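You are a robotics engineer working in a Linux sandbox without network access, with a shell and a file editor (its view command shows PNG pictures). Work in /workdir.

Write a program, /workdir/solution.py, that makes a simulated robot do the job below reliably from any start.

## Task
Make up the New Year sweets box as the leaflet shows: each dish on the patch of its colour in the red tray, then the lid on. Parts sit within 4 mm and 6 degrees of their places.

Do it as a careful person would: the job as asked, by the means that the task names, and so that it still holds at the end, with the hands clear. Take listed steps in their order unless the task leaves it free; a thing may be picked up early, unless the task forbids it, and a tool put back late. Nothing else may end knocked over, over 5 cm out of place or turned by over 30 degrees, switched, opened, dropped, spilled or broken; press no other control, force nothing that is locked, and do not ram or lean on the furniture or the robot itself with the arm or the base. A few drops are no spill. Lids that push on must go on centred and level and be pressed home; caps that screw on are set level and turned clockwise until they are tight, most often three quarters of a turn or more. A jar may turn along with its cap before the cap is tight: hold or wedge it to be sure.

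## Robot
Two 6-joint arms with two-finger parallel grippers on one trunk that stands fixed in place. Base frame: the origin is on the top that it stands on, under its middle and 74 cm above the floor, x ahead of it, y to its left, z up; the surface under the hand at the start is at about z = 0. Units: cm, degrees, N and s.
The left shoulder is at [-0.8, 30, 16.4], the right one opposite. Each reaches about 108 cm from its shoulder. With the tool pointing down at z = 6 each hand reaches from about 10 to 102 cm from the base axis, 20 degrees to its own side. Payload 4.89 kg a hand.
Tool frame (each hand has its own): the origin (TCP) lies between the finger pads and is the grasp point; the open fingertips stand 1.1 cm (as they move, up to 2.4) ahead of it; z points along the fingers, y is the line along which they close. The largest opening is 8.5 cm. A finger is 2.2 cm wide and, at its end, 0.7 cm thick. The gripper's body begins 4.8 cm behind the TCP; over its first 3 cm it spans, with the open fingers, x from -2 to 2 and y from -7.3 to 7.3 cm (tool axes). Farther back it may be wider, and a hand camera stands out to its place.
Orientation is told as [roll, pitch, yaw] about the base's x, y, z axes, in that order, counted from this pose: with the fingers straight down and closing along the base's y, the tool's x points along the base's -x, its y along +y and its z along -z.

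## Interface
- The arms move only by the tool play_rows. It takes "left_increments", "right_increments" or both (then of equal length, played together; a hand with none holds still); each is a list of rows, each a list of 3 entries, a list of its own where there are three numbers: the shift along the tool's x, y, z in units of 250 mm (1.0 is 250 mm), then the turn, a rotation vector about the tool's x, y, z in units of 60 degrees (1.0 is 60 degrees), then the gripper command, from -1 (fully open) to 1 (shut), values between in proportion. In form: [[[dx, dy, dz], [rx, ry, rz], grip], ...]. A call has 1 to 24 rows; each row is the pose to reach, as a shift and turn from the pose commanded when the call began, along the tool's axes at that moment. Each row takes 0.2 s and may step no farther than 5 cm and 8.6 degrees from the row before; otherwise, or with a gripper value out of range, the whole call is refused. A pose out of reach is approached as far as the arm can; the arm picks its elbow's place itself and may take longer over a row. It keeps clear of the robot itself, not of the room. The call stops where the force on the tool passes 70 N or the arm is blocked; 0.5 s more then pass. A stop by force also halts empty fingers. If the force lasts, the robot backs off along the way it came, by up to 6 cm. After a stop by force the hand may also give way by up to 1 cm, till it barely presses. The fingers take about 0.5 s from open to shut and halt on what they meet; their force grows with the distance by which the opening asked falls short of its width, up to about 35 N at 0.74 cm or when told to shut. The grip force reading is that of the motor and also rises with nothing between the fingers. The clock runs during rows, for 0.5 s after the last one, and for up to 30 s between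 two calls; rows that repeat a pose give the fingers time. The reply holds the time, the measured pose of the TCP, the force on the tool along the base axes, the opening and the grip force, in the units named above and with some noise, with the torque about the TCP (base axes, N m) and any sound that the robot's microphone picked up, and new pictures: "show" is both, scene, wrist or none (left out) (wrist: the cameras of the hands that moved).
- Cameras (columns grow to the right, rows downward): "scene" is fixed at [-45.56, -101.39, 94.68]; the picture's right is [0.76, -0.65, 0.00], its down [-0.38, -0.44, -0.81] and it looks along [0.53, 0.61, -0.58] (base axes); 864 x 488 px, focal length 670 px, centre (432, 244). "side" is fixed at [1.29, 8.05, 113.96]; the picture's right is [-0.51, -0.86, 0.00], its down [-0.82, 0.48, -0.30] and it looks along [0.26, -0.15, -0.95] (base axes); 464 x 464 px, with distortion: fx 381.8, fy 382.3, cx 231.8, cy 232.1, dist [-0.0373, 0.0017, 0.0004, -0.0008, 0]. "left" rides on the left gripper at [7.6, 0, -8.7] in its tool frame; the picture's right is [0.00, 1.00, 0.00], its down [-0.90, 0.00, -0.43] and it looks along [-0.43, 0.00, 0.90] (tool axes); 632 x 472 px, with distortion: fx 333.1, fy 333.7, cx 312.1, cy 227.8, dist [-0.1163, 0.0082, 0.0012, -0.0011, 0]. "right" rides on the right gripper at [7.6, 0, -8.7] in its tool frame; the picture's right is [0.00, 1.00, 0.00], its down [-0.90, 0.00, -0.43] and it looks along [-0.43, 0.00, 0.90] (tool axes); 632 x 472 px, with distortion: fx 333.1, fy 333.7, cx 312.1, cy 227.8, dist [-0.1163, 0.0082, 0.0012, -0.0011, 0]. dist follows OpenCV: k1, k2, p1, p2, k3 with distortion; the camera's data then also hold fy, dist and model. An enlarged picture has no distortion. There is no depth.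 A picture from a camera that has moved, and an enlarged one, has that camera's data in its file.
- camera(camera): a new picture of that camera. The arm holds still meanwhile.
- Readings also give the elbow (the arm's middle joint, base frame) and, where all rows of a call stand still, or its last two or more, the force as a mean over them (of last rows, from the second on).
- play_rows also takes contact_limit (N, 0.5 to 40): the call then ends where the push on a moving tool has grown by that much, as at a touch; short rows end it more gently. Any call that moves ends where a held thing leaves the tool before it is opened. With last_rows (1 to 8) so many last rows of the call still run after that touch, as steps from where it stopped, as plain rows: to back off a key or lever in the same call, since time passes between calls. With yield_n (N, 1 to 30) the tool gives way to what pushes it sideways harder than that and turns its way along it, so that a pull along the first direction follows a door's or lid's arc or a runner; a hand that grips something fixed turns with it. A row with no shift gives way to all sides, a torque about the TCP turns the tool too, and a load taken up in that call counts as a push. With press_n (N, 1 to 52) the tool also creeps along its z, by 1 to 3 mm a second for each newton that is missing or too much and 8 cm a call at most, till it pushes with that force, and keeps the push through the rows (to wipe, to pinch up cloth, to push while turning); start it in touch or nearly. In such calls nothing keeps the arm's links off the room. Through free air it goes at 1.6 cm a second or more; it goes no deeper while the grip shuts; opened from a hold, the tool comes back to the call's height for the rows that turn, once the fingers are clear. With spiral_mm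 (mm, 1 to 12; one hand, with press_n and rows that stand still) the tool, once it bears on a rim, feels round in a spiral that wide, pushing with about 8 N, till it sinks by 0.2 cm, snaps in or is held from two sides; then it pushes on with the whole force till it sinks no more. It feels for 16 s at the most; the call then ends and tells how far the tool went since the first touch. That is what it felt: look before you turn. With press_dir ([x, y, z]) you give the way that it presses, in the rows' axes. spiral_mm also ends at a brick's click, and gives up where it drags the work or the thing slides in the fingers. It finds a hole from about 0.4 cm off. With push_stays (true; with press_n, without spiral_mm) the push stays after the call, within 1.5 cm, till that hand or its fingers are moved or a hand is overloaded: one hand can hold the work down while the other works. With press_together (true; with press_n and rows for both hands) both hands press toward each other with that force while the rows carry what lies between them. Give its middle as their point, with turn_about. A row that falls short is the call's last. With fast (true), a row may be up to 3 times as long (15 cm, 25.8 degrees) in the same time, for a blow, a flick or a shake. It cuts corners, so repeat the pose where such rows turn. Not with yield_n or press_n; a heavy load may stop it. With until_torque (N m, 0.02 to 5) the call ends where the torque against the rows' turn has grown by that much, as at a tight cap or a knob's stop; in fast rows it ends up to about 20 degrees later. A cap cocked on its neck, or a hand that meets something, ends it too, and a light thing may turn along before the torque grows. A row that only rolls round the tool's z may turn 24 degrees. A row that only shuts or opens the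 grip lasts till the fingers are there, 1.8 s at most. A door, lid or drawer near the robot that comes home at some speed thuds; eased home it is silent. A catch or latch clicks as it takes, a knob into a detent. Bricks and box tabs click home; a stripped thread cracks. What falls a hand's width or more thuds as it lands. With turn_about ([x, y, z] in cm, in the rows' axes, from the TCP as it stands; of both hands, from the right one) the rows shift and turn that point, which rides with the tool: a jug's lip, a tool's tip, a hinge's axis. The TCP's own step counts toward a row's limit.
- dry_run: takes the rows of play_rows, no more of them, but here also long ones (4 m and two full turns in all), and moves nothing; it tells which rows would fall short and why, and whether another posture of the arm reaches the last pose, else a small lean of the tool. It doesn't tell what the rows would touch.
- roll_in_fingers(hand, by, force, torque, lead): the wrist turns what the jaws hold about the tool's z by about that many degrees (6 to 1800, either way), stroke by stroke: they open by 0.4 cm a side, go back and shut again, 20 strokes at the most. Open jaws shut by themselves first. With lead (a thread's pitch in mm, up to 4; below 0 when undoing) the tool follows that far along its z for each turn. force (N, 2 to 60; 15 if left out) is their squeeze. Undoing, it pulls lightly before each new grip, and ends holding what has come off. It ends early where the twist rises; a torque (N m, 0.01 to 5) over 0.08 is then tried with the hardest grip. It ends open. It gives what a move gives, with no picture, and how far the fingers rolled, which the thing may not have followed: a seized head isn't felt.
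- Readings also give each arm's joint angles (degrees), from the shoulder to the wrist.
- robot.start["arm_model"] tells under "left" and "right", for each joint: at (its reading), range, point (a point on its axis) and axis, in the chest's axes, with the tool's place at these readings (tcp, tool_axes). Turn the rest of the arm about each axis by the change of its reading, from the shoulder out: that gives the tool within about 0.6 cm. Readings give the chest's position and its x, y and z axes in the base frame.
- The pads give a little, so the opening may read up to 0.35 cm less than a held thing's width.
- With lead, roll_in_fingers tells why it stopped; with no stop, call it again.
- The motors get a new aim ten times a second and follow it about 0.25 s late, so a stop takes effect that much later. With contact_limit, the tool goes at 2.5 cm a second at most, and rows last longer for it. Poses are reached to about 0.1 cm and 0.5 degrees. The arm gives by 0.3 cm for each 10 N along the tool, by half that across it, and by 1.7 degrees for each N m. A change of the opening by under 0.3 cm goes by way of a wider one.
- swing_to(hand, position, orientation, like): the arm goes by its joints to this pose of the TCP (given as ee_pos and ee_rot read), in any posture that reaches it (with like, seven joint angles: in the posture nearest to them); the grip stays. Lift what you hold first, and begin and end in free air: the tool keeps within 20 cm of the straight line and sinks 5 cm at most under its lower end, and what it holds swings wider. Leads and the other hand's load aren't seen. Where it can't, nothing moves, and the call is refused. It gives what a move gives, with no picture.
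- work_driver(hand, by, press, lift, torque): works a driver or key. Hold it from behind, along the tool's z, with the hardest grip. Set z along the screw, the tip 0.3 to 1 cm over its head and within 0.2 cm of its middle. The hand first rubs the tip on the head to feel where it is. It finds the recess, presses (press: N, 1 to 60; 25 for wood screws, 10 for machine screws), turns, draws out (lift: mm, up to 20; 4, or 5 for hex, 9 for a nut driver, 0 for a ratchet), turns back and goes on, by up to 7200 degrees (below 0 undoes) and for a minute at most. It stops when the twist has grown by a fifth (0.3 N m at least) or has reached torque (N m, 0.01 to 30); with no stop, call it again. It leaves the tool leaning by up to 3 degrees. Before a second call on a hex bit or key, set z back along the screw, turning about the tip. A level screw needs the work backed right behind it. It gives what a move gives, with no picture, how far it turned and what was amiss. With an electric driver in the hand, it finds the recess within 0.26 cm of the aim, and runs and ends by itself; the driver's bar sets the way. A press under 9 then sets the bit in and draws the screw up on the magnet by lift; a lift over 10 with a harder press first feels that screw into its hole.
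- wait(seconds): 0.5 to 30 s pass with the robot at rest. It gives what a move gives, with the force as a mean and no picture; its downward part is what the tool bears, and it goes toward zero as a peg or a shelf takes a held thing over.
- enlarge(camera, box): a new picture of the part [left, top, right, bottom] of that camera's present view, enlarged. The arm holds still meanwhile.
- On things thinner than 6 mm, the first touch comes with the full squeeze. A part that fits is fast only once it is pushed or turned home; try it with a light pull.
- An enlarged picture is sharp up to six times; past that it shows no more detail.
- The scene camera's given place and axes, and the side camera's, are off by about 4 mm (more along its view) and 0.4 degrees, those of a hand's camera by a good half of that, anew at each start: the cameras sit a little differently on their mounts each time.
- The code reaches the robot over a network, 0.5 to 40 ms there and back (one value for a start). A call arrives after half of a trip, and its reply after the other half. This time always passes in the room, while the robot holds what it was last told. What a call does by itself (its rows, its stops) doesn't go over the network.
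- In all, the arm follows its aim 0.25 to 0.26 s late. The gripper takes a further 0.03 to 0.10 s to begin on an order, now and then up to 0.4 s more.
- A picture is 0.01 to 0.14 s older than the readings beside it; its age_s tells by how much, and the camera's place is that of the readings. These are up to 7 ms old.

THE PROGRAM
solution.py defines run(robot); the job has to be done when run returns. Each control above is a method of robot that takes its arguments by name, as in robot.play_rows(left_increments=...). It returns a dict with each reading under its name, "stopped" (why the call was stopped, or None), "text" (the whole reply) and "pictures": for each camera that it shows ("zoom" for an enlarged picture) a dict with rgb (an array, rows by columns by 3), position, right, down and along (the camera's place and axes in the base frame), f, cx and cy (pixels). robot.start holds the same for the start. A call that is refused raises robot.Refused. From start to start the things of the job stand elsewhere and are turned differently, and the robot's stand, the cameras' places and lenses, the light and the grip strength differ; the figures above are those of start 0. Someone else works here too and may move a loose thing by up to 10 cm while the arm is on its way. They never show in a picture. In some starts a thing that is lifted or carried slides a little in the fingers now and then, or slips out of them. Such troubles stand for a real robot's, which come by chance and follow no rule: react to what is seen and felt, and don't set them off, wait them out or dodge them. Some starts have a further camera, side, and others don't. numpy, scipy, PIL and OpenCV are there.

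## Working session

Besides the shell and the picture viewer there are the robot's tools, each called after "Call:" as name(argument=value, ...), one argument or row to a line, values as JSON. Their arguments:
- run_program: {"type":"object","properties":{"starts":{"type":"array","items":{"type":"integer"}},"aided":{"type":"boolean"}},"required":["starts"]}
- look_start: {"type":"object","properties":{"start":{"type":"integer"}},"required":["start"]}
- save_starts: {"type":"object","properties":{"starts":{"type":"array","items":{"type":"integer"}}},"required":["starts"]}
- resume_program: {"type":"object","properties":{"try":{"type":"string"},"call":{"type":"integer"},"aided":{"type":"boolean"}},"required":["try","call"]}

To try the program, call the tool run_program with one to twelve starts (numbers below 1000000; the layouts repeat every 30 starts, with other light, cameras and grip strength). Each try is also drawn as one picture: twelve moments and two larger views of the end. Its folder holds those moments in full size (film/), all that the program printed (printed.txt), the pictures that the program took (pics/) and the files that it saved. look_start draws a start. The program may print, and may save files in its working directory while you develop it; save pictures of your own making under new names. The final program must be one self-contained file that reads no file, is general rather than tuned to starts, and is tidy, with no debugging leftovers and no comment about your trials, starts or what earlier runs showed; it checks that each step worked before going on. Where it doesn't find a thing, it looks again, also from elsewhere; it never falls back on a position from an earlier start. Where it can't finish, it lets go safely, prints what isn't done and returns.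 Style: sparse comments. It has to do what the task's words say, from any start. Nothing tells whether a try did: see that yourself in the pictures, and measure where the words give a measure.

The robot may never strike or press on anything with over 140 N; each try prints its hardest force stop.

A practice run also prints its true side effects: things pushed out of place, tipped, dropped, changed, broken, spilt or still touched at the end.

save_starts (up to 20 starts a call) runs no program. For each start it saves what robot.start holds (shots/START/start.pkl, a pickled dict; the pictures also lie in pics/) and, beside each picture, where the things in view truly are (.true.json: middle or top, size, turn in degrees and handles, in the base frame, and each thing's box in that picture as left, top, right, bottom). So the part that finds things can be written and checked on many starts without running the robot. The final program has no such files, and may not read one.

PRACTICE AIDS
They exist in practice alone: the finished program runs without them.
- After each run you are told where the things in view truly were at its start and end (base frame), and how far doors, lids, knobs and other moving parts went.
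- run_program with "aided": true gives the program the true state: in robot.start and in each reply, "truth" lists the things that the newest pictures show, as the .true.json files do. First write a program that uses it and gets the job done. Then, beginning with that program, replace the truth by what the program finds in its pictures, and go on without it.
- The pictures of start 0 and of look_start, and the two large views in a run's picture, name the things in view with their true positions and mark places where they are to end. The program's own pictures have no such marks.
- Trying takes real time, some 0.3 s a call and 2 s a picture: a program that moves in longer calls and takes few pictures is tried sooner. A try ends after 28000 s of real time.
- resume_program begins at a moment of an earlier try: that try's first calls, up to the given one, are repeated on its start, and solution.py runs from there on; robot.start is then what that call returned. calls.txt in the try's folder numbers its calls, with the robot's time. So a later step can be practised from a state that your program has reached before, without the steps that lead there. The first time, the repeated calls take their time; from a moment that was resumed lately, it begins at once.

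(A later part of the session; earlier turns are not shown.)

```bash
cd /workdir && cat src/1_common.py && cat src/2_vision.py | head -420
```

```text
"""Makes up the New Year sweets box: five petal dishes, the centre dish, the lid.

Lengths are in cm. Poses are 4x4 matrices in the base frame; a part's frame has its
origin in its underside, and a petal's x axis points away from the tray's centre.
"""
import collections
import functools
import itertools

import cv2
import numpy as np
from scipy.spatial.distance import cdist
from scipy.spatial.transform import Rotation

PETALS = ("purple", "yellow", "pink", "blue", "green")
ROUND = ("centre", "lid")
ORDER = PETALS + ROUND
CELLS = {"pink": 0, "yellow": 72, "green": 144, "blue": -144, "purple": -72}

DISH_H, RIM_W, CENTRE_R = 3.8, 0.27, 2.9
PETAL_IN, PETAL_MID, PETAL_OUT, PETAL_INSET = 3.47, 6.0, 8.8, 0.3
HALF_CELL = np.radians(36)
TRAY_R, FLOOR_Z, DIVIDER_Z, WALL_R, WALL_Z = 10.3, 0.6, 1.4, 9.25, 2.2
LID_R, LID_H, DISC_R, DISC_Z, KNOB_R, KNOB_Z = 9.8, 4.4, 2.02, 4.8, 1.35, 7.2
CARD_W, CARD_D, CARD_H, CARD_SLOPE = 42.0, 19.3, 26.5, 0.5

DOWN = np.diag([-1.0, 1.0, -1.0, 1.0])
FULL_GAP = 8.5
CAMERA_AT, CAMERA_RAY = np.array([7.6, 0, -8.7]), np.array([-0.2, 0, 0.98])


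class Failed(Exception):
    """A step did not work out; it may be tried anew."""


def shift(x=0.0, y=0.0, z=0.0):
    T = np.eye(4)
    T[:3, 3] = x, y, z
    return T


def turn(axes, degrees):
    T = np.eye(4)
    T[:3, :3] = Rotation.from_euler(axes, degrees, degrees=True).as_matrix()
    return T


def twist(v):
    """Pose from a shift and a rotation vector in degrees; a stack of them from a stack."""
    v = np.asarray(v, float)
    T = np.zeros(v.shape[:-1] + (4, 4))
    T[..., :3, :3] = Rotation.from_rotvec(v[..., 3:], degrees=True).as_matrix()
    T[..., :3, 3], T[..., 3, 3] = v[..., :3], 1
    return T


def towards(a, b, most=180):
    """The turn that brings one direction towards another, by so many degrees at most."""
    axis = np.cross(a, b)
    sine = np.linalg.norm(axis) + 1e-9
    return twist([0, 0, 0, *axis / sine * min(most, np.degrees(np.arctan2(sine, np.dot(a, b))))])


def apply(T, points):
    """The points moved by a pose, or by each of a stack of poses."""
    origin = T[:3, 3] if T.ndim == 2 else T[:, None, :3, 3]
    return np.asarray(points, float) @ np.swapaxes(T[..., :3, :3], -1, -2) + origin


def wrap(degrees):
    return (degrees + 180) % 360 - 180


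def yaw_of(T):
    return np.degrees(np.arctan2(T[1, 0], T[0, 0]))


def tilt_of(T):
    return np.degrees(np.arccos(np.clip(T[2, 2], -1, 1)))


def apart(A, B):
    """Distance and angle between two poses."""
    angle = Rotation.from_matrix(A[:3, :3].T @ B[:3, :3]).magnitude()
    return np.linalg.norm(A[:3, 3] - B[:3, 3]), np.degrees(angle)


def at_height(T, z):
    return shift(z=z - T[2, 3]) @ T


def turned_like(T, other):
    """The same pose of a round thing, turned about its own axis to match the other."""
    return T @ turn("z", yaw_of(np.linalg.inv(T) @ other))


def to_segment(points, a, b):
    d = b - a
    t = np.clip(((points - a) * d).sum(-1) / (d * d).sum(-1), 0, 1)
    return np.linalg.norm(points - a - t[..., None] * d, axis=-1)


def tip_reach(gap):
    """How far the fingertips stand ahead of the TCP."""
    return float(np.interp(gap, [0, 2.5, 4.2, 5.6, 6.8, 8.5], [2.37, 2.4, 2.25, 1.97, 1.66, 1.08]))


def circle(radius, z, count):
    """Points and outward normals."""
    a = np.arange(count) * 2 * np.pi / count
    normals = np.stack([np.cos(a), np.sin(a), 0 * a], 1)
    return radius * normals + [0, 0, z], normals


def sector(inner, outer, inset, z, step, trim=0.0):
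    """Points and outward normals round a fifth of a ring, its sides moved in by inset."""
    points, normals = [], []
    for radius, sign in ((inner, -1), (outer, 1)):
        half = HALF_CELL - np.arcsin(inset / radius) - trim / radius
        a = np.linspace(-half, half, int(2 * half * radius / step) + 2)
        out = np.stack([np.cos(a), np.sin(a), 0 * a], 1)
        points.append(radius * out)
        normals.append(sign * out)
    for sign in (-1, 1):
        along = np.array([np.cos(HALF_CELL), sign * np.sin(HALF_CELL), 0])
        out = np.array([-np.sin(HALF_CELL), sign * np.cos(HALF_CELL), 0])
        r = np.linspace(inner + trim, outer - trim, int((outer - inner) / step) + 2)
        points.append(r[:, None] * along - inset * out)
        normals.append(np.tile(out, (len(r), 1)))
    return np.vstack(points) + [0, 0, z], np.vstack(normals)


@functools.cache
def outline(name, z, step=0.4, inward=0.0, trim=0.0):
    """Points and outward normals round a part, in its own frame."""
    if name in PETALS:
        points, normals = sector(PETAL_IN + inward, PETAL_OUT - inward,
                                 PETAL_INSET + inward, z, step, trim)
        return points - [PETAL_MID, 0, 0], normals
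    radius = (CENTRE_R if name == "centre" else LID_R) - inward
    return circle(radius, z, int(2 * np.pi * radius / step))


def cell_of(name):
    """Where a part belongs, in the tray's frame."""
    floor = shift(z=FLOOR_Z)
    return floor @ turn("z", CELLS[name]) @ shift(PETAL_MID) if name in PETALS else floor


def to_solid(*outside):
    """Distance to a body, from the distances to its faces."""
    outside = np.array(outside)
    return np.linalg.norm(np.maximum(outside, 0), axis=0) + np.minimum(outside.max(0), 0)


def to_thing(name, pose, points):
    x, y, z = np.moveaxis(apply(np.linalg.inv(pose), points), -1, 0)
    r, ends = np.hypot(x, y), np.maximum(z - DISH_H, -z)
    if name in PETALS:
        x = x + PETAL_MID
        r = np.hypot(x, y)
        side = np.abs(y) * np.cos(HALF_CELL) - x * np.sin(HALF_CELL) + PETAL_INSET
        return to_solid(np.maximum(PETAL_IN - r, side), r - PETAL_OUT, ends)
    if name == "centre":
        return to_solid(r - CENTRE_R, ends)
    if name == "lid":
        return np.minimum(to_solid(r - LID_R, z - LID_H), to_solid(r - 3.0, z - KNOB_Z))
    if name == "tray":
        return np.minimum(to_solid(r - TRAY_R, z - DIVIDER_Z), to_solid(np.abs(r - WALL_R) - 0.4, z - WALL_Z))
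    if name == "corner":
        return np.minimum(-x, -y) + 1.5
    face = (CARD_SLOPE * z - x) / np.hypot(1, CARD_SLOPE)
    return to_solid(np.abs(y) - CARD_W / 2, np.maximum(face, z - CARD_H), x - CARD_D) - 1.0


# ---------------------------------------------------------------- pictures

# Each colour is a stretch in the plane (log R/G, log G/B), with a tolerance.
COLOURS = {
    "green": ((-0.22, 0.35), (-0.8, 0.95), 0.17),
    "blue": ((-0.17, -0.12), (-0.9, -0.45), 0.13),
    "purple": ((0.2, -0.3), (0.55, -0.8), 0.14),
    "pink": ((0.28, -0.03), (0.55, 0.0), 0.1),
    "yellow": ((0.12, 0.75), (0.25, 2.4), 0.13),
    "gold": ((0.15, 0.68), (0.4, 1.8), 0.13),
    "brass": ((0.15, 0.75), (0.6, 1.7), 0.13),
    "red": ((0.75, 0.1), (2.0, 0.3), 0.2),
    "dull gold": ((0.22, 0.85), (0.7, 1.15), 0.16),
    "dull red": ((0.42, 0.08), (2.0, 0.3), 0.12),
    "wood": ((0.15, 0.25), (0.25, 0.42), 0.06),
    "white": ((-0.03, 0.03), (0.03, 0.12), 0.05),
}
BORDER = 70


def chroma(rgb):
    logs = np.log(rgb + 8.0)
    return logs[..., :2] - logs[..., 1:]


def likeness(hue, colour):
    (x, y), (far_x, far_y), tolerance = COLOURS[colour]
    dx, dy, u, v = far_x - x, far_y - y, hue[..., 0] - x, hue[..., 1] - y
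    t = np.clip((u * dx + v * dy) / (dx * dx + dy * dy), 0, 1)
    return np.exp(-np.minimum(((u - t * dx) ** 2 + (v - t * dy) ** 2) / (2 * tolerance ** 2), 12))


def finger_hulls(gap):
    """Convex shapes, in the tool frame, that cover what the hand hides from its camera."""
    y, tip = gap / 2, tip_reach(gap)
    pad = np.array([(1.1, y + 0.15, tip - 0.3), (1.1, y + 0.75, tip - 0.3), (1.0, y + 1.4, tip - 1.3),
                    (1.1, y + 1.4, tip - 3.8), (1.1, y + 0.15, tip - 3.8)])
    link = np.array([(1.3, y + 0.2, tip - 3.9), (1.3, y + 1.8, tip - 3.8), (1.4, 5 + y, -5.3),
                     (1.9, 7.0, -7.0), (1.9, 0.45 * y, -6.5)])
    body = np.array([(2.5, -2.5, -5.9), (2.5, 2.5, -5.9), (2.5, 2.5, -7.5), (2.5, -2.5, -7.5)])
    return pad, link, pad * [1, -1, 1], link * [1, -1, 1], body


class View:
    """A hand camera's picture without its distortion and its colour cast."""

    def __init__(self, hand, picture, tool, gap, mount):
        self.hand = hand
        self.given = shift(*picture["position"])
        self.given[:3, :3] = np.transpose([picture[axis] for axis in ("right", "down", "along")])
        self.camera = self.given @ twist(mount)
        lens = np.array([[picture["f"], 0, picture["cx"]],
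                         [0, picture.get("fy", picture["f"]), picture["cy"]], [0, 0, 1]])
        plain = lens + [[0, 0, BORDER], [0, 0, BORDER], [0, 0, 0]]
        self.focal, self.centre = np.diag(plain)[:2], plain[:2, 2]
        rgb = picture["rgb"].astype(np.float32)
        size = rgb.shape[1] + 2 * BORDER, rgb.shape[0] + 2 * BORDER
        maps = cv2.initUndistortRectifyMap(lens, np.array(picture.get("dist", [0.0] * 5)), None,
                                           plain, size, cv2.CV_32FC1)
        clear = cv2.remap(np.ones(rgb.shape[:2], np.uint8), *maps, cv2.INTER_NEAREST)
        for hull in finger_hulls(gap):
            cv2.fillConvexPoly(clear, cv2.convexHull(self.project(apply(tool, hull)).astype(np.int32)), 0)
        self.clear = cv2.erode(clear, np.ones((5, 5), np.uint8)).astype(np.float32)

        red, blue = np.moveaxis(chroma(rgb[::3, ::3]), -1, 0)
        wood = (red > 0.08) & (red < 0.4) & (blue > 0.15) & (blue < 0.6)
        if wood.mean() > 0.05:
            rgb *= np.exp(np.float32([0.2 - np.median(red[wood]), 0, np.median(blue[wood]) - 0.33]))
        self.rgb = np.maximum(cv2.remap(rgb, *maps, cv2.INTER_CUBIC, borderMode=cv2.BORDER_REPLICATE), 0)
        self.hue = chroma(cv2.GaussianBlur(self.rgb, (0, 0), 0.8))

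    @property
    def eye(self):
        return self.camera[:3, 3]

    def project(self, points, camera=None):
        camera = self.camera if camera is None else camera
        seen = (points - camera[:3, 3]) @ camera[:3, :3]
        return seen[..., :2] / np.maximum(seen[..., 2:], 0.5) * self.focal + self.centre

    def on_level(self, pixels, z):
        """Where the rays through the pixels meet the level z."""
        rays = (np.asarray(pixels, float) - self.centre) / self.focal @ self.camera[:3, :2].T + self.camera[:3, 2]
        return self.eye + rays * (z - self.eye[2]) / np.minimum(rays[..., 2:], -0.05)

    def scale(self, point):
        """Pixels to a cm there."""
        return self.focal[0] / max(1.0, (point - self.eye) @ self.camera[:3, 2])

    def like(self, colour, blur=0.0):
        """How much each pixel, or its surroundings, has the colour."""
        return colour_map(self, colour, round(blur))


@functools.lru_cache(maxsize=48)
def colour_map(view, colour, blur):
    if blur:
        return np.sqrt(cv2.GaussianBlur(view.like(colour) ** 2, (0, 0), blur))
    return np.max([likeness(view.hue, key) for key in (PETALS if colour == "any" else [colour])], axis=0) * view.clear


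def surface_map(view, name, blur):
    """From -1 to 1: whether the picture has roughly a dish's colour, and whether it is smooth."""
    if blur:
        return cv2.GaussianBlur(surface_map(view, name, 0), (0, 0), blur)
    tint = 1.5 + np.log(likeness(view.hue, name if name in PETALS else "brass")) / (1.2 if name == "green" else 2)
    light = np.log(view.rgb.sum(-1) + 30)
    grain = np.abs(cv2.GaussianBlur(light, (0, 0), 1) - cv2.GaussianBlur(light, (0, 0), 2.5))
    smooth = 1.2 - cv2.GaussianBlur(grain, (0, 0), 3) / 0.02
    return np.dstack([tint, smooth]).clip(-1, 1) * view.clear[..., None]


def sample(image, pixels):
    """The image's values at an array of pixels."""
    flat = pixels.reshape(len(pixels), -1, 2).astype(np.float32)
    values = cv2.remap(image, flat, None, cv2.INTER_LINEAR)
    return values.reshape(pixels.shape[:-1] + image.shape[2:])


# ---------------------------------------------------------------- what things look like

def colour_of(name):
    return {"centre": "gold", "lid": "red", "tray": "red"}.get(name, name)


@functools.cache
def patch(name, inward=0.0):
    """Points and outward normals round a coloured patch, in the tray's frame."""
    points, normals = sector(4.13 + inward, 7.92 - inward, 1.0 + inward, FLOOR_Z, 0.8, trim=0.45)
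    cell = turn("z", CELLS[name])
    return apply(cell, points), apply(cell, normals)


def card_border(side):
    """Points just outside (1) or inside (-1) the lower edges of the leaflet's face."""
    points = []
    for d in side * np.array([0.5, 1.2, 3.0]):
        up = max(0, -d)
        points += [(CARD_SLOPE * up - max(0, d), y, up) for y in np.linspace(-19, 19, 14)]
        points += [(CARD_SLOPE * z, k * (CARD_W / 2 + d), z) for z in (1, 3, 5, 7, 9) for k in (-1, 1)]
    return np.array(points)


def facing(points, normals, eye):
    return ((eye[..., None, :] - points) * normals).sum(-1) > 0


def lowered(points, normals, eye, drop):
    """The points of a top edge, those on the eye's side moved down the wall."""
    return points - facing(points, normals, eye)[..., None] * [0, 0, drop]


def knob_colours(eyes):
    """The colours of the lid's knob and its disc, which dull in the shadow of a hand close above."""
    return ("dull red", "dull gold") if np.median(np.linalg.norm(eyes, axis=-1)) < 22 else ("red", "gold")


def blotches(name, eyes):
    """(colour, weight, points): where a thing shows a colour, and where it does not."""
    colour = colour_of(name)
    if name == "tray":
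        rims = {key: apply(cell_of(key), outline(key, DISH_H, 1.5, RIM_W / 2)[0]) for key in PETALS}
        return [(key, 0.14, points) for key in PETALS for points in (patch(key, 0.6)[0], rims[key])] + [
            (colour, 0.3, circle(9.6, 1.2, 30)[0]), (colour, -0.3, circle(11.3, 1.2, 30)[0])]
    if name == "leaflet":
        return [("wood", 0.5, card_border(1)), ("wood", -0.5, card_border(-1)), ("white", 0.2, card_border(-1))]
    if name == "lid":
        disc, (red, gold) = circle(1.7, DISC_Z, 16), knob_colours(eyes)
        return [(red, 0.3, circle(0.5, KNOB_Z, 6)[0]),
                (red, 0.4, lowered(*circle(1.1, KNOB_Z, 16), eyes, 1.6)),
                (red, -0.7, lowered(*circle(1.8, KNOB_Z, 16), eyes, KNOB_Z - DISC_Z)),
                (gold, 0.3, disc[0] * np.where(facing(*disc, eyes)[..., None], 1, [-1, -1, 1]))]
    rim, normals = outline(name, DISH_H, 0.9, RIM_W / 2)
    outside = colour, -0.5, lowered(rim + 0.8 * normals, normals, eyes, DISH_H)
    inside = outline(name, DISH_H - 0.5, 0.9, 1.3)[0]
    if name == "centre":
        return [(colour, 0.55, rim), (colour, 0.45, np.vstack([inside, inside * [0.5, 0.5, 1]])), outside]
    return [(colour, 0.75, rim), (colour, 0.25, lowered(rim, normals, eyes, 2.2)), outside, ("any", -0.7, inside)]


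@functools.cache
def skin(name):
    """Points and outward normals all over a dish, and how much its colour and its smoothness count at each."""
    grid = np.array(list(itertools.product(np.arange(-4.4, 5, 0.8), np.arange(-4.4, 5, 0.8), [0.0])))
    depth = -to_thing(name, shift(z=-DISH_H / 2), grid)
    faces = [(*outline(name, z, 0.8), [1, 0.6 * (1 < z < 3)]) for z in (0.45, 1.4, 2.4, 3.35)]
    faces += [(grid[depth > 0], [0, 0, -1], [0.85, 0]), (grid[depth > 0.7], [0, 0, -1], [0, 0.6]),
              (grid[depth > 0.7] + [0, 0, DISH_H], [0, 0, 1], [0.7 * (name == "centre"), -1.5]),
              (outline(name, DISH_H, 0.8, RIM_W / 2)[0], [0, 0, 1], [0.7, 0])]
    faces = [(points, normals + 0 * points, np.tile(weights, (len(points), 1))) for points, normals, weights in faces]
    return [np.vstack(column) for column in zip(*faces)]


def rim_band(name, pose):
    points, normals = outline(name, DISH_H, 0.8, RIM_W / 2, trim=0.5)
    return apply(pose, points), normals @ pose[:3, :3].T, colour_of(name), RIM_W


def edges(name, eye):
    """(points, normals, colour, width): the borders of colours, and narrow bands of some width."""
    def side(points, normals, near):
        keep = facing(points, normals, eye) == near
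        return points[keep], normals[keep]

    if name == "tray":
        out = circle(1, 0, 60)[1]
        profile = np.array([(10.27, 0.05), (10.27, 0.55), (WALL_R, WALL_Z)])
        r, z = profile[np.argmax(profile @ [np.ones(60), (TRAY_R - out @ eye) / eye[2]], axis=0)].T
        spokes = circle(1, 0, 10)[1][1::2].repeat(7, axis=0)
        dividers = spokes * np.tile(np.linspace(4, 8, 7), 5)[:, None] + [0, 0, 1.3]
        return [(*patch(key), key, 0) for key in PETALS] + [
            (*circle(1.96, FLOOR_Z, 12), "gold", 0), (out * r[:, None] + np.outer(z, [0, 0, 1]), out, "red", 0),
            (*circle(3.15, DIVIDER_Z, 18), None, 0.14), (dividers, np.cross([0, 0, 1], spokes), None, 0.14)]
    if name == "lid":
        red, gold = knob_colours(eye)
        return [(*side(*circle(KNOB_R, KNOB_Z - 0.12, 16), False), red, 0),
                (*side(*circle(DISC_R, DISC_Z - 0.08, 24), True), gold, 0),
                (*circle(LID_R - 0.13, LID_H - 0.18, 40), None, 0.22)]
    foot = side(*outline(name, 0.2, 0.8, trim=0.5), True)
    return [rim_band(name, np.eye(4))] + [(*foot, None, 0)] * (name in PETALS)


# ---------------------------------------------------------------- fitting

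def eyes_for(view, poses):
    """The camera's place in the frame of each pose."""
    return np.einsum("nji,nj->ni", poses[:, :3, :3], view.eye - poses[:, :3, 3])


def colour_scores(name, view, poses, blur):
    blur = blur * view.scale(np.median(poses[:, :3, 3], axis=0))
    return sum(weight * sample(view.like(colour, blur), view.project(apply(poses, points))).mean(1)
               for colour, weight, points in blotches(name, eyes_for(view, poses)))


def cover_scores(name, view, poses, blur):
    """How much of what a dish would cover in the picture looks like that side of it."""
    points, normals, weights = skin(name)
    eyes = eyes_for(view, poses)
    shown = (eyes @ normals.T - (points * normals).sum(1)) / np.linalg.norm(eyes, axis=1, keepdims=True)
    surface = surface_map(view, name, round(blur * view.scale(np.median(poses[:, :3, 3], axis=0))))
    looks = (weights * sample(surface, view.project(apply(poses, points)))).sum(-1)
    return 4 * (shown.clip(0) * looks).mean(1)


def pivot_of(name):
    return shift(z={"leaflet": 0, "tray": FLOOR_Z, "lid": DISC_Z + 1}.get(name, DISH_H))


def search(name, views, starts, spread, count=150, scores_of=colour_scores):
    """The pose near the starts whose colours fit the pictures best, by ever finer random trials."""
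    random, pivot = np.random.default_rng(0), pivot_of(name)
    poses = np.reshape(starts, (-1, 4, 4))
    for k, blur in enumerate((0.4, 0.3, 0.2, 0.2, 0.1)):
        steps = pivot @ twist(random.uniform(-1, 1, (count, 6)) * spread * 0.6 ** k) @ np.linalg.inv(pivot)
        poses = np.concatenate([poses, poses[np.arange(count) % len(poses)] @ steps])
        scores = np.mean([scores_of(name, view, poses, blur) for view in views], axis=0)
        poses = poses[np.argsort(-scores)[:count // 30]]
    return poses[0], scores.max()


def with_tray_at(pose, things):
    """The things with the tray, and what stands in it, moved there."""
    old = things.get("tray", pose)
    inside = [name for name in ORDER if name in things and np.linalg.norm((things[name] - old)[:3, 3]) < 6.8
              and things[name][2, 3] < FLOOR_Z + 0.1]
    return things | {name: pose @ np.linalg.inv(old) @ things[name] for name in inside} | {"tray": pose}


def hidden(points, eye, things):
    """Which points have the tray or a dish between them and the eye."""
    rays = (eye - points) / (eye - points)[:, 2:]
    sights = points[:, None] + rays[:, None] * np.array([0.3, 0.7, 1.2, 2, 2.8, 3.6, 4.6, 6, 7.5, 9])[:, None]
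    gaps = [to_thing(name, pose, sights).min(1) for name, pose in things.items()
            if name in PETALS + ("centre", "tray") and np.linalg.norm(pose[:3, 3] - points.mean(0)) < 22]
    return np.min(gaps + [np.ones(len(points))], axis=0) < 0.2


class Profiles:
    """For each short piece of a thing's edges: how far along its normal the picture has such an edge."""

    def __init__(self, name, view, pose, reach, things):
        eye = apply(np.linalg.inv(pose), view.eye)
        groups = [group for group in edges(name, eye) if len(group[0])]
        if name == "tray":
            things = with_tray_at(pose, things)
            groups += [rim_band(key, cell_of(key)) for key in PETALS
                       if key in things and apart(things[key], pose @ cell_of(key))[0] < 0.5]
        self.pixel = 1 / view.scale(apply(pose, groups[0][0].mean(0)))
        step = self.pixel / 3
        self.offsets = np.arange(-int(reach / step), int(reach / step) + 1) * step
        self.peaks, self.clear = map(np.concatenate, zip(*(self.scan(view, pose, *group) for group in groups)))
        points, normals = (np.vstack([group[k] for group in groups]) for k in (0, 1))
        across = np.cross(np.cross([0, 0, 1], normals), points - eye)
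        self.across = across / (across * normals).sum(1, keepdims=True) @ pose[:3, :3].T
        self.points = apply(pose, points)
        self.clear &= ~hidden(self.points, view.eye, {key: at for key, at in things.items() if key != name})
        self.peaks *= self.clear[:, None]
        self.telling = np.concatenate([np.full(len(group[0]), any(group[2:])) for group in groups])

    def scan(self, view, pose, points, normals, colour, width):
        step = self.offsets[1] - self.offsets[0]
        half = max(4, int(round(width / 2 / step))) if width else 0
        pad = half + 9
        offsets = np.arange(-pad, len(self.offsets) + pad) * step + self.offsets[0]
        along = np.cross([0, 0, 1], normals)[:, None] * np.linspace(-0.24, 0.24, 5)[:, None]
        grid = (points[:, None] + offsets[:, None] * normals[:, None])[:, :, None] + along[:, None]
        pixels = view.project(apply(pose, grid))

        def at(values, k):
            return values[:, pad + k:pad + k + len(self.offsets)]

        def contrast(k):
            change = np.linalg.norm(at(rgb, k + 3) - at(rgb, k - 3), axis=-1)
            return change / (change + 0.25)

        rgb = sample(view.rgb, pixels).mean(2)
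        rgb /= rgb.mean((1, 2), keepdims=True) + 10
        clear = sample(view.clear, pixels).min(2) > 0.9
        like = sample(view.like(colour), pixels).mean(2) if colour else np.ones(clear.shape)
        score = (contrast(-half) + contrast(half)) / 2
        peaks = score * (score >= cv2.dilate(score, np.ones((1, 7), np.uint8)))
        peaks *= at(like, 0 if width else -9) * at(clear, -pad) * at(clear, pad)
        peaks[:, [0, -1]] = 0
        return peaks, clear[:, [len(offsets) // 2 - pad, len(offsets) // 2 + pad]].all(1)

    def jacobian(self, frame):
        """How the offsets change with a twist of the thing in that frame."""
        moments = np.cross(self.points - frame[:3, 3], self.across)
        return np.c_[self.across @ frame[:3, :3], np.radians(moments @ frame[:3, :3])]

    def match(self, expected, width):
        """The offsets of the edges near the expected ones, and how strong they are."""
        weights = self.peaks * np.exp(-0.5 * ((self.offsets - expected[:, None]) / width) ** 2)
        strength = weights.max(1)
        weights = weights ** 3
        return weights @ self.offsets / (weights.sum(1) + 1e-30), strength


def solve(scans, jacobians, sigmas, drift):
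    """The change of the unknowns that lays the edges on those found; each strays by about its sigma."""
    change, stiffness = np.zeros(len(sigmas)), 1 / np.square(sigmas)
    for fraction in np.linspace(0, 1, 8):
        left, right = np.diag(stiffness), -stiffness * drift
        for scan, J in zip(scans, jacobians):
            width = (scan.offsets[-1] / 2) ** (1 - fraction) * (1.2 * scan.pixel) ** fraction
            found, strength = scan.match(J @ change, width)
            weighted = J.T * strength * 4 / width ** 2
            left, right = left + weighted @ J, right + weighted @ found
        change = np.linalg.solve(left, right)
    return change


def refine(name, views, pose, sigmas, things):
    """Fits the thing's edges; returns the pose and a merit, which is over 1 for a true match."""
    drift, pivot = np.zeros(6), pivot_of(name)
    for reach in (0.6, 0.3, 0.2):
        scans = [Profiles(name, view, pose, reach + 2 / view.scale(pose[:3, 3]), things) for view in views]
        jacobians = [scan.jacobian(pose @ pivot) for scan in scans]
        change = solve(scans, jacobians, np.maximum(sigmas, 1e-3), drift)
        pose, drift = pose @ pivot @ twist(change) @ np.linalg.inv(pivot), drift + change
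    merits = np.zeros(len(views))
    for k, (view, scan, J) in enumerate(zip(views, scans, jacobians)):
        if scan.clear[scan.telling].mean() > (0.08 if name == "tray" else 0.6):
            colours = max(0.0, colour_scores(name, view, pose[None], 0.05)[0])
            strength = scan.match(J @ change, scan.pixel + 0.03)[1][scan.clear & scan.telling].mean()
            merits[k] = (min(strength / 0.27, colours / 0.36) if name == "tray" else
                         colours ** 2 * strength / (0.14 if name == "centre" else 0.085))
    return pose, merits.mean()


def fit_mounts(views, tray):
    """How the hands' cameras sit and where the tray is, from several views of it, and how well all fits."""
    columns = {"left": slice(6, 12), "right": slice(12, 18)}
    sigmas = np.r_[2, 2, 0.002, 0.002, 0.002, 5, [0.25, 0.25, 0.25, 0.3, 0.3, 0.3] * 2]
    drift = np.zeros(len(sigmas))
    for reach in (1.0, 0.5, 0.3, 0.3):
        scans, jacobians = [], []
        for view in views:
            view.camera = view.given @ twist(drift[columns[view.hand]])
            scan = Profiles("tray", view, tray, reach, {})
            J = np.zeros((len(scan.points), len(sigmas)))
            J[:, :6], J[:, columns[view.hand]] = scan.jacobian(tray), -scan.jacobian(view.camera)
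            scans.append(scan)
            jacobians.append(J)
        change = solve(scans, jacobians, sigmas, drift)
        tray, drift = tray @ twist(change[:6]), drift + change
    strength = np.concatenate([scan.match(J @ change, scan.pixel + 0.03)[1][scan.clear]
                               for scan, J in zip(scans, jacobians)])
    return {hand: drift[part] for hand, part in columns.items()}, tray, strength.mean()


# ---------------------------------------------------------------- finding things

TABLE = np.stack(np.meshgrid(np.arange(-8, 70, 0.8), np.arange(-72, 72, 0.8), 0, indexing="ij"), -1)[:, :, 0]


def standing(places, yaws):
    return np.concatenate([twist(np.c_[places, np.tile([0, 0, yaw], (len(places), 1))]) for yaw in yaws])


def peaks(poses, scores, count, least=-np.inf):
    """The best poses, each some way from the others."""
    best = []
    while len(best) < count and scores.max() > least:
        best.append(poses[scores.argmax()])
        scores = np.where(np.linalg.norm(poses[:, :2, 3] - best[-1][:2, 3], axis=1) < 2.0, -np.inf, scores)
    return best


def rough_scores(name, views, poses, blur):
    return np.concatenate([sum(colour_scores(name, view, part, blur) for view in views)
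                           for part in np.array_split(poses, len(poses) // 3000 + 1)])


def seeds(name, view):
    """The upright poses on the table at which the colours fit best."""
```

```bash
cd /workdir && sed -n 420,540p src/2_vision.py && cat src/3_motion.py
```

```text
    """The upright poses on the table at which the colours fit best."""
    colour, reach = {"tray": ("gold", 1), "lid": ("red", 1), "centre": ("gold", 2)}.get(name, (name, 7))
    above = sample(view.like(colour, 1.5), view.project(TABLE + pivot_of(name)[:3, 3]))
    places = TABLE[cv2.blur(above, (reach + 1,) * 2) > (0.1 if name in PETALS else 0.4)]
    if not len(places):
        return []
    poses = standing(places, [0] if name in ROUND else range(0, 360, 20))
    scores = rough_scores(name, [view], poses, 0.4)
    return peaks(poses, scores, 4, max(0.15, 0.6 * scores.max()))


def upright(name, pose, things):
    """The pose set level on what is under it, table or tray, with its top kept in place."""
    x, y, _ = (pose @ pivot_of(name))[:3, 3]
    in_tray = name != "tray" and "tray" in things and np.hypot(*(things["tray"][:2, 3] - (x, y))) < TRAY_R - 1
    return shift(x, y, FLOOR_Z * in_tray) @ turn("z", yaw_of(pose))


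def foot_of(name, pose):
    return apply(pose, outline(name, 0.0, 1.0)[0])


def askew(name, pose, things):
    level = upright(name, pose, things)[2, 3]
    return (tilt_of(pose) > 3.2 or pose[2, 3] > level + 0.3) and foot_of(name, pose)[:, 2].max() > level + 0.4


def best_of(fits):
    return max(fits, key=lambda fit: fit[1], default=(None, 0.0))


def freedom(name):
    return [1, 1, 0.6, 5, 5, 10 * (name in PETALS)]


def find(name, view, things, closely=False):
    """The pose of a thing that is seen to stand upright; closely, also of one that is a little askew."""
    spin = name not in ROUND

    def fit_upright(start):
        pose, score = search(name, [view], upright(name, start, things), [1, 1, 0, 0, 0, 15 * spin])
        return refine(name, [view], pose, [1, 1, 0, 0, 0, 10 * spin], things) if score > 0.3 else (pose, 0.0)

    known = [things[name]] if name in things else []
    pose, merit = best_of(map(fit_upright, known + seeds(name, view)))
    if closely and merit:
        starts = pose, search(name, [view], pose, [1, 1, 0.8, 14, 14, 12 * spin], 600)[0]
        free, free_merit = best_of(refine(name, [view], start, freedom(name), things) for start in starts)
        if free_merit > max(1.0, 1.15 * merit) and askew(name, free, things):
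            return free
    return pose if merit > 1 else None


def find_askew(name, views, near, things):
    """The pose of a part that rests anyhow about a place, from views all round it; None if there is none."""
    spin, pivot = name in PETALS, pivot_of(name)

    def fit(start):
        eyes = apply(np.linalg.inv(start @ pivot), [view.eye for view in views])
        above = [view for view, (x, y, z) in zip(views, eyes) if z > 0.5 * np.hypot(x, y)]
        if len(above) < 3:
            return start, 0.0
        pose, score = search(name, above, start, [1.5, 1.5, 1.5, 18, 18, 20 * spin], 900)
        return refine(name, above, pose, freedom(name), things) if score > 0.3 else (pose, 0.0)

    places = np.array(list(itertools.product(range(-16, 17), range(-16, 17), range(5)))) + near * [1, 1, 0]
    poses = standing(places, range(0, 360, 30 if spin else 360))
    axes = np.vstack([np.zeros(3), circle(20 if name == "lid" else 40, 0, 6)[0]])
    tips = pivot @ twist(np.c_[0 * axes, axes]) @ np.linalg.inv(pivot)
    tops = peaks(poses, rough_scores(name, views, poses, 0.6), 3)
    pose, merit = best_of(fit(top @ tip) for top in tops for tip in tips)
    if merit > 1:
        return pose if askew(name, pose, things) else upright(name, pose, things)
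    pose, score = find_fallen(name, views, places + [0, 0, 2], things) if name != "lid" else (None, 0)
    return pose if score > 0.45 and tilt_of(pose) > 30 else None


def find_fallen(name, views, places, things):
    """The pose of a dish that has tipped over at one of the places, from its outlines, and its score."""
    def vacant(middles):
        return np.min([to_thing(key, at, middles) for key, at in things.items()], axis=0) > 0.5

    places = places[vacant(places)]
    tints = sum(sample(surface_map(view, name, 15), view.project(places)[:, None])[:, 0, 0] for view in views)
    turns = np.array([[turn("zyz", (spin, tilt, heading)) @ shift(z=-DISH_H / 2) for heading in range(0, 360, 30)
                       for spin in range(0, 360, 30 if name in PETALS else 360)] for tilt in (55, 90, 125, 180)])
    fits = [search(name, views, middle @ starts, [1.2, 1.2, 1.2, 20, 20, 20], 1500, cover_scores)
            for middle in peaks(standing(places, [0]), tints, 3) for starts in turns]
    return best_of(fit for fit in fits if vacant(apply(fit[0], [0, 0, DISH_H / 2])))


def fit_held(name, view, guess, things):
    """The pose of a part in the fingers, which close along its x axis; None if it is not there."""
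    spin = name in PETALS
    starts = guess, search(name, [view], guess, [0.2, 1.5, 1.2, 15, 2, 15 * spin], 600)[0]
    fits = [refine(name, [view], start, [0.08, 0.6, 0.5, 1.5, 0.6, 5 * spin], things) for start in starts]
    pose, merit = fits[1] if fits[1][1] > 1.25 * fits[0][1] else fits[0]
    return pose if merit > 0.3 else None


def find_leaflet(views):
    pose, score = search("leaflet", views, shift(48), [14, 26, 0, 0, 0, 14], 2400)
    return pose, score * len(views)


def table_corner(view):
    """How far ahead and to the left the table is seen to reach; walls may stand beyond."""
    grid = np.stack(np.meshgrid(np.arange(0, 90.0), np.arange(-60, 90.0), 0, indexing="ij"), -1)[:, :, 0]
    wood = (sample(view.like("wood", 2), view.project(grid)) > 0.4).astype(np.uint8)
    wood = cv2.morphologyEx(wood, cv2.MORPH_OPEN, np.ones((7, 7), np.uint8))
    return grid[wood > 0][:, :2].max(0, initial=-99)


# ---------------------------------------------------------------- clearance

UPPER_ARM, FOREARM, SIDE_OFFSET, WRIST_LINK, WRIST_TO_TCP = 42.5, 39.2, 13.4, 10.0, 24.2
RADII = dict.fromkeys(PETALS, 4.3) | {"centre": CENTRE_R, "lid": LID_R, "tray": TRAY_R - 1}
WAYPOINTS = np.array([(x, y) for x in range(14, 47, 8) for y in range(-48, 49, 8)])


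def hand_balls(gap):
    """Balls (x, y, z, radius) that cover the hand and its camera, in the tool frame."""
    y, tip = gap / 2, tip_reach(gap)
    finger = np.array([(-0.6, y + 0.35, tip - 0.45, 0.5), (0.6, y + 0.35, tip - 0.45, 0.5),
                       (0, y + 0.5, tip - 2.1, 1.15), (0, y + 1.0, tip - 4.0, 1.5),
                       (0, 3.3 + gap / 4, -5.8, 2.0)])
    body = [(0, 0, -7.5, 3.2), (0, 0, -11, 4), (0, 0, -15, 4), (0, 0, -19.5, 4.3),
            (7.6, 0, -9.6, 2.4), (5, 0, -13, 2)]
    return np.vstack([finger, finger * [1, -1, 1, 1], body])


def part_balls(name, pose):
    heights = (0.3, 2.0, 3.5)
    points = np.vstack([outline(name, z, step=1.5, inward=0.3)[0] for z in heights])
    return np.c_[apply(pose, points), np.full(len(points), 0.3)]


def to_mast(points):
    """Distance to the camera mast that stands on the base frame's origin."""
    x, y, z = np.moveaxis(points, -1, 0)
    plate = to_solid(np.abs(x + 1.7) - 9.5, np.abs(y) - 3.0, np.abs(z - 9.5) - 1.7)
    foot = to_solid(np.hypot(x, y) - 4.8, z - 8.0)
    pole = to_segment(points, np.array([0, 0, 10.0]), np.array([-20, 0, 90.0])) - 4.5
    return np.minimum.reduce([plate, foot, pole]) - 0.5


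class Links:
    """Where an arm's links are, elbow up, for a stack of tool poses."""

    def __init__(self, arm, poses):
        shoulder, axis = arm.shoulder, poses[:, :3, 2]
        self.wrist = poses[:, :3, 3] - WRIST_TO_TCP * axis
        v = self.wrist - shoulder
        radius = np.maximum(np.hypot(v[:, 0], v[:, 1]), SIDE_OFFSET)
        heading = np.arctan2(v[:, 1], v[:, 0]) + arm.side * np.arcsin(SIDE_OFFSET / radius)
        ahead = np.stack([np.cos(heading), np.sin(heading), 0 * heading], 1)
        inward = arm.side * np.cross(ahead, [0, 0, 1])
        link = arm.side * np.cross(inward, axis)
        link /= np.linalg.norm(link, axis=1, keepdims=True)
        v = v - WRIST_LINK * link
        along = (v * ahead).sum(1)
        self.span = np.hypot(along, v[:, 2])
        bend = (UPPER_ARM ** 2 + self.span ** 2 - FOREARM ** 2) / (2 * UPPER_ARM * self.span)
        rise = (np.arctan2(v[:, 2], along) + np.arccos(np.clip(bend, -1, 1)))[:, None]
        elbow = shoulder + UPPER_ARM * (np.cos(rise) * ahead + np.sin(rise) * [0, 0, 1])
        knee = self.wrist - WRIST_LINK * link
        self.forearm = elbow, knee - SIDE_OFFSET * inward
        self.housing = shoulder + 0 * inward, shoulder + 15.8 * inward
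        self.upper_arm = shoulder + 13.8 * inward, elbow + 13.8 * inward
        joints = [self.wrist, knee, knee - 7 * inward, self.forearm[1], elbow, elbow + 7 * inward,
                  self.upper_arm[1]]
        tubes = [a + t * (b - a) for a, b in (self.forearm, self.upper_arm) for t in np.arange(1, 6) / 6]
        self.balls = np.stack(joints + tubes, 1)
        self.radii = np.r_[np.full(len(joints), 5.8), np.full(len(tubes), 5.0)]
        self.heading = np.degrees(heading)
        front = -poses[:, :3, 0]
        self.spin = np.degrees(np.arctan2((np.cross(front, link) * axis).sum(1), (front * link).sum(1)))


def exposure(places, things, radius):
    """For the way between each two places: a cost for how long a load hangs over other things."""
    ways = places[:, None, None] + (places - places[:, None])[:, :, None] * np.linspace(0, 1, 24)[:, None]
    over = sum((np.linalg.norm(ways - pose[:2, 3], axis=-1) < RADII[name] + radius) * (2 if name == "tray" else 5)
               for name, pose in things.items() if name in RADII)
    return np.mean(over, axis=-1) * cdist(places, places)


def cheapest(costs):
    """The nodes on the cheapest way from node 0 to node 1, if there is one."""
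    remaining = np.where(np.arange(len(costs)) == 1, 0, np.inf)
    for _ in range(6):
        remaining = np.minimum(remaining, (costs + remaining).min(1))
    way = [0] if np.isfinite(remaining[0]) else []
    while way and way[-1] != 1:
        way.append((costs[way[-1]] + remaining).argmin())
    return way


# ---------------------------------------------------------------- arms

class Arm:
    def __init__(self, robot, readings, name):
        self.robot, self.readings, self.name = robot, readings, name
        self.side = 1 if name == "left" else -1
        first_joint = robot.start["arm_model"][name]["point"][0]
        self.shoulder = np.add(readings["chest position"], first_joint)
        self.rest = shift(36, 27 * self.side, 58) @ DOWN
        self.opening = FULL_GAP
        self.mount = np.zeros(6)
        self.other = None
        self.holds = None
        self.held_at = None

    @property
    def pose(self):
        position, angles = self.readings[self.name + "_ee_pos"], self.readings[self.name + "_ee_rot"]
        return shift(*position) @ turn("xyz", angles) @ DOWN

    @property
    def gap(self):
        return self.readings[self.name + "_finger_gap"]

    @property
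    def load(self):
        """The pose of what the hand holds."""
        return self.pose @ self.held_at

    def tool_for(self, load):
        return load @ np.linalg.inv(self.held_at)

    def extent(self):
        """How far ahead and to the left the room is known to be free, as the arm is there."""
        joints = np.vstack([Links(self, self.pose[None]).balls[0], self.shoulder + [0, 3, 0]])
        return joints[:, :2].max(0) + 5.2

    def look(self):
        picture = self.robot.camera(camera=self.name)["pictures"][self.name]
        return View(self.name, picture, self.pose, self.gap, self.mount)

    def rows(self, poses):
        back = np.linalg.inv(self.pose)
        grip = 1 - 2 * self.opening / FULL_GAP
        rows, last = [], np.zeros(3)
        for step in back @ np.array(poses):
            short = Rotation.from_matrix(step[:3, :3]).as_rotvec(degrees=True)
            last = short * (1 - 360 / np.linalg.norm(short)) if np.linalg.norm(short - last) > 180 else short
            rows.append([(step[:3, 3] / 25).tolist(), (last / 60).tolist(), grip])
        return {self.name + "_increments": rows}

    def play(self, poses, **options):
        """Runs the poses; tells why the call stopped, if it did."""
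        reply = self.robot.play_rows(**self.rows(poses), **options)
        self.readings.update(reply)
        if self.holds and self.gap < 1.5:
            raise Failed(f"the {self.holds} part has slipped from the fingers")
        return reply["stopped"]

    def grip(self, opening):
        if abs(opening - self.opening) > 0.01:
            self.opening = opening
            self.play([self.pose] * 2)

    def between(self, start, goal, fractions):
        """Poses on the straight way, turning the way that the last joint allows."""
        fractions = np.asarray(fractions, float)
        ends = np.array([start, goal])
        axes = np.cross([0, 0, -1], ends[:, :3, 2])
        sines = np.maximum(np.linalg.norm(axes, axis=1, keepdims=True), 1e-9)
        leans = axes / sines * np.arcsin(np.minimum(sines, 1))
        upright = Rotation.from_rotvec(-leans).as_matrix() @ ends[:, :3, :3]
        yaws = np.degrees(np.arctan2(-upright[:, 1, 0], -upright[:, 0, 0]))
        links = Links(self, ends)
        rough = links.heading + links.spin
        yaws = rough + wrap(yaws - rough)

        def mix(pair):
            return pair[0] + np.multiply.outer(fractions, pair[1] - pair[0])

        rotations = Rotation.from_rotvec(mix(leans)) * Rotation.from_euler("z", mix(yaws), degrees=True)
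        poses = np.tile(np.eye(4), (len(fractions), 1, 1))
        poses[:, :3, :3] = rotations.as_matrix() @ DOWN[:3, :3]
        poses[:, :3, 3] = mix(ends[:, :3, 3])
        return poses

    def effort(self, start, goal):
        """Length of a leg, in rows at a calm pace."""
        poses = self.between(start, goal, np.linspace(0, 1, 4))
        angle = sum(apart(a, b)[1] for a, b in zip(poses, poses[1:]))
        return max(apart(start, goal)[0] / 2.8, angle / 5.0)

    def sample(self, stops, density):
        legs = [self.between(a, b, np.linspace(0, 1, 2 + int(density * self.effort(a, b)))[1:])
                for a, b in zip(stops, stops[1:])]
        return np.concatenate(legs)

    def glide(self, goal, least=3, **options):
        """Goes straight to the goal, easing in and out; tells why it stopped, if it did."""
        start = self.pose
        effort = self.effort(start, goal)
        calls = int(effort / 23) + 1
        t = np.linspace(0, 1, max(least, int(effort / calls) + 1) + 1)[1:]
        for call in range(calls):
            poses = self.between(start, goal, (call + t * t * (3 - 2 * t)) / calls)
            stopped = self.play(poses, **options)
            if stopped:
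                return stopped
            if apart(self.pose, poses[-1])[0] > 0.8:
                return "out of reach"
        return None

    def move(self, goal, least=3, **options):
        stopped = self.glide(goal, least, **options)
        if stopped:
            raise Failed(f"the {self.name} arm stopped: {stopped}")

    def settle(self, goal, within):
        """Goes to the goal and corrects what is left over."""
        self.move(goal)
        for _ in range(2):
            if apart(self.pose, goal)[0] > within:
                self.move(shift(*(goal - self.pose)[:3, 3]) @ self.pose)

    def feel(self, goal, limit):
        """Goes slowly to the goal; tells whether something was touched on the way."""
        start = self.pose
        count = int(np.clip(apart(start, goal)[0] / 0.3, 3, 24))
        return bool(self.play(self.between(start, goal, np.linspace(0, 1, count + 1)[1:]), contact_limit=limit))

    def press(self, force, step=(0, 0, 0)):
        """Presses downward and, if a step is given, slides on by it."""
        start = self.pose
        t = np.r_[0, 0, 0, np.linspace(0, 1, int(np.clip(np.linalg.norm(step) * 2, 2, 20))), 1]
        poses = [shift(*np.multiply(step, k * k * (3 - 2 * k))) @ start for k in t]
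        self.play(poses, press_n=force, press_dir=(-start[2, :3]).tolist())

    def ease_down(self, force):
        """Presses along the tool, giving way to the sides, till the hand sinks no more."""
        for _ in range(4):
            start = self.pose
            self.play([start] * 8, press_n=force, yield_n=1)
            if self.pose[2, 3] > start[2, 3] - 0.1:
                return

    def spiral(self):
        """Presses lightly and feels round for a way down."""
        self.play([self.pose] * 4, press_n=6, spiral_mm=4)

    def reaches(self, stops):
        poses = self.sample([self.pose] + list(stops), 0.2)
        if len(poses) > 24:
            poses = poses[np.linspace(0, len(poses) - 1, 24).round().astype(int)]
        try:
            return "fall short" not in self.robot.dry_run(**self.rows(poses))["text"]
        except self.robot.Refused:
            return False

    def clearance(self, poses, things, gap=None, load=None, other=None):
        """Room to spare at each pose, towards the things, the robot and the joints' ends."""
        poses = np.asarray(poses)
        links = Links(self, poses)
        hand = hand_balls(self.gap if gap is None else gap)
        balls = hand if load is None else np.vstack([hand, load])
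        points = np.einsum("nij,kj->nki", poses[:, :3, :3], balls[:, :3]) + poses[:, None, :3, 3]
        own = [to_segment(points, self.shoulder * [1, 1, 0], self.shoulder + [0, 0, 2]) - 7.6,
               to_segment(points, *(end[:, None] for end in links.housing)) - 6.4,
               to_segment(points, *(end[:, None] for end in links.upper_arm)) - 6.4]
        own = np.min(own, axis=0) - balls[:, 3] - np.where(np.arange(len(balls)) < len(hand), 2.4, 0.3)
        table = points[:, :len(hand), 2] - hand[:, 3]

        points = np.concatenate([points, links.balls], 1)
        radii = np.r_[balls[:, 3], links.radii]
        other = (self.other.rest if other is None else other)[None]
        parked = Links(self.other, other)
        column = self.other.shoulder[None] * [1, 1, 0], self.other.shoulder[None] + [0, 0, 2]
        hanging = parked.wrist, other[:, :3, 3]
        room = [to_mast(points)] + [to_thing(name, pose, points) for name, pose in things.items()]
        room += [to_segment(points, a[0], b[0]) - 9.0
                 for a, b in (column, parked.housing, parked.upper_arm, parked.forearm, hanging)]
        room = np.min(room, axis=0) - radii
        joints = [(links.span - 15.8) * 0.7, 80.5 - links.span, (171 - np.abs(links.spin)) / 4]
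        return np.min([own.min(1), table.min(1), room.min(1)] + joints, axis=0)

    def routes(self, goal, things, level, load=None):
        """Clear ways to the goal that keep at the level or above, and a load off other things."""
        def room(poses):
            return self.clearance(poses, things, load=load, other=self.other.pose)

        ends = np.array([self.pose, goal])
        if room(ends)[1] < -0.3:
            return
        places = np.vstack([ends[:, :2, 3], WAYPOINTS])
        turns = self.between(*ends, [0, 1, 0.5])
        heights = level + np.array([0, 4, 12, 24])
        grid = np.array([(p, t, z) for p in range(len(places)) for t in range(3) for z in range(4)
                         if z != 1 or p < 2])
        place, turned, height = np.vstack([(0, 0, 0), (1, 1, 0), grid]).T
        nodes = turns[turned]
        nodes[2:, :3, 3] = np.c_[places[place], heights[height]][2:]
        spare = room(nodes)
        keep = (spare > 0.15) | (np.arange(len(nodes)) < 2)
        nodes, spare, place, turned = nodes[keep], spare[keep], place[keep], turned[keep]

        points, angles = nodes[:, :3, 3], np.array([0, 0.3, 0.15])[turned] * apart(*ends)[1]
        costs = cdist(*[np.c_[points, angles]] * 2) + 8 + 3 * np.maximum(0, 1.5 - spare)
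        if load is not None:
            offsets = apply(turns, [self.held_at[:3, 3]])[:, 0, :2] - turns[:, :2, 3]
            costs += 2 * (points[:, 2] - level).clip(0)
            costs += exposure(places + offsets.mean(0), things, RADII[self.holds])[np.ix_(place, place)]
        for k in (0, 1):
            if points[k, 2] < level - 0.3:
                aside = (place != k) | (turned != k)
                costs[k, aside] = costs[aside, k] = np.inf

        for _ in range(150):
            way = cheapest(costs)
            if not way:
                return
            legs = list(zip(way, way[1:]))
            for a, b in legs:
                poses = self.sample(nodes[[a, b]], 1.5)
                far = cdist(poses[:, :3, 3], points[:2]).min(1) > 7
                need = min(0.6, spare[a] - 0.15, spare[b] - 0.15)
                if (room(poses) < np.where(far, max(need, 0.0), need)).any():
                    costs[a, b] = np.inf
            if np.isfinite(costs[way[:-1], way[1:]]).all():
                yield [nodes[b] for a, b in legs if max(apart(nodes[a], nodes[b])) > 0.05]
                costs[max(legs, key=lambda leg: costs[leg])] = np.inf

    def travel(self, goal, things, level=12.0, then=()):
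        """Goes to the goal if it and the poses after it are in reach; tells whether it went."""
        load = part_balls(self.holds, self.held_at) if self.holds else None
        for stops in itertools.islice(self.routes(goal, things, level, load), 3):
            if self.reaches((stops or [goal]) + list(then)):
                for stop in stops:
                    self.move(stop)
                return True
        return False
```

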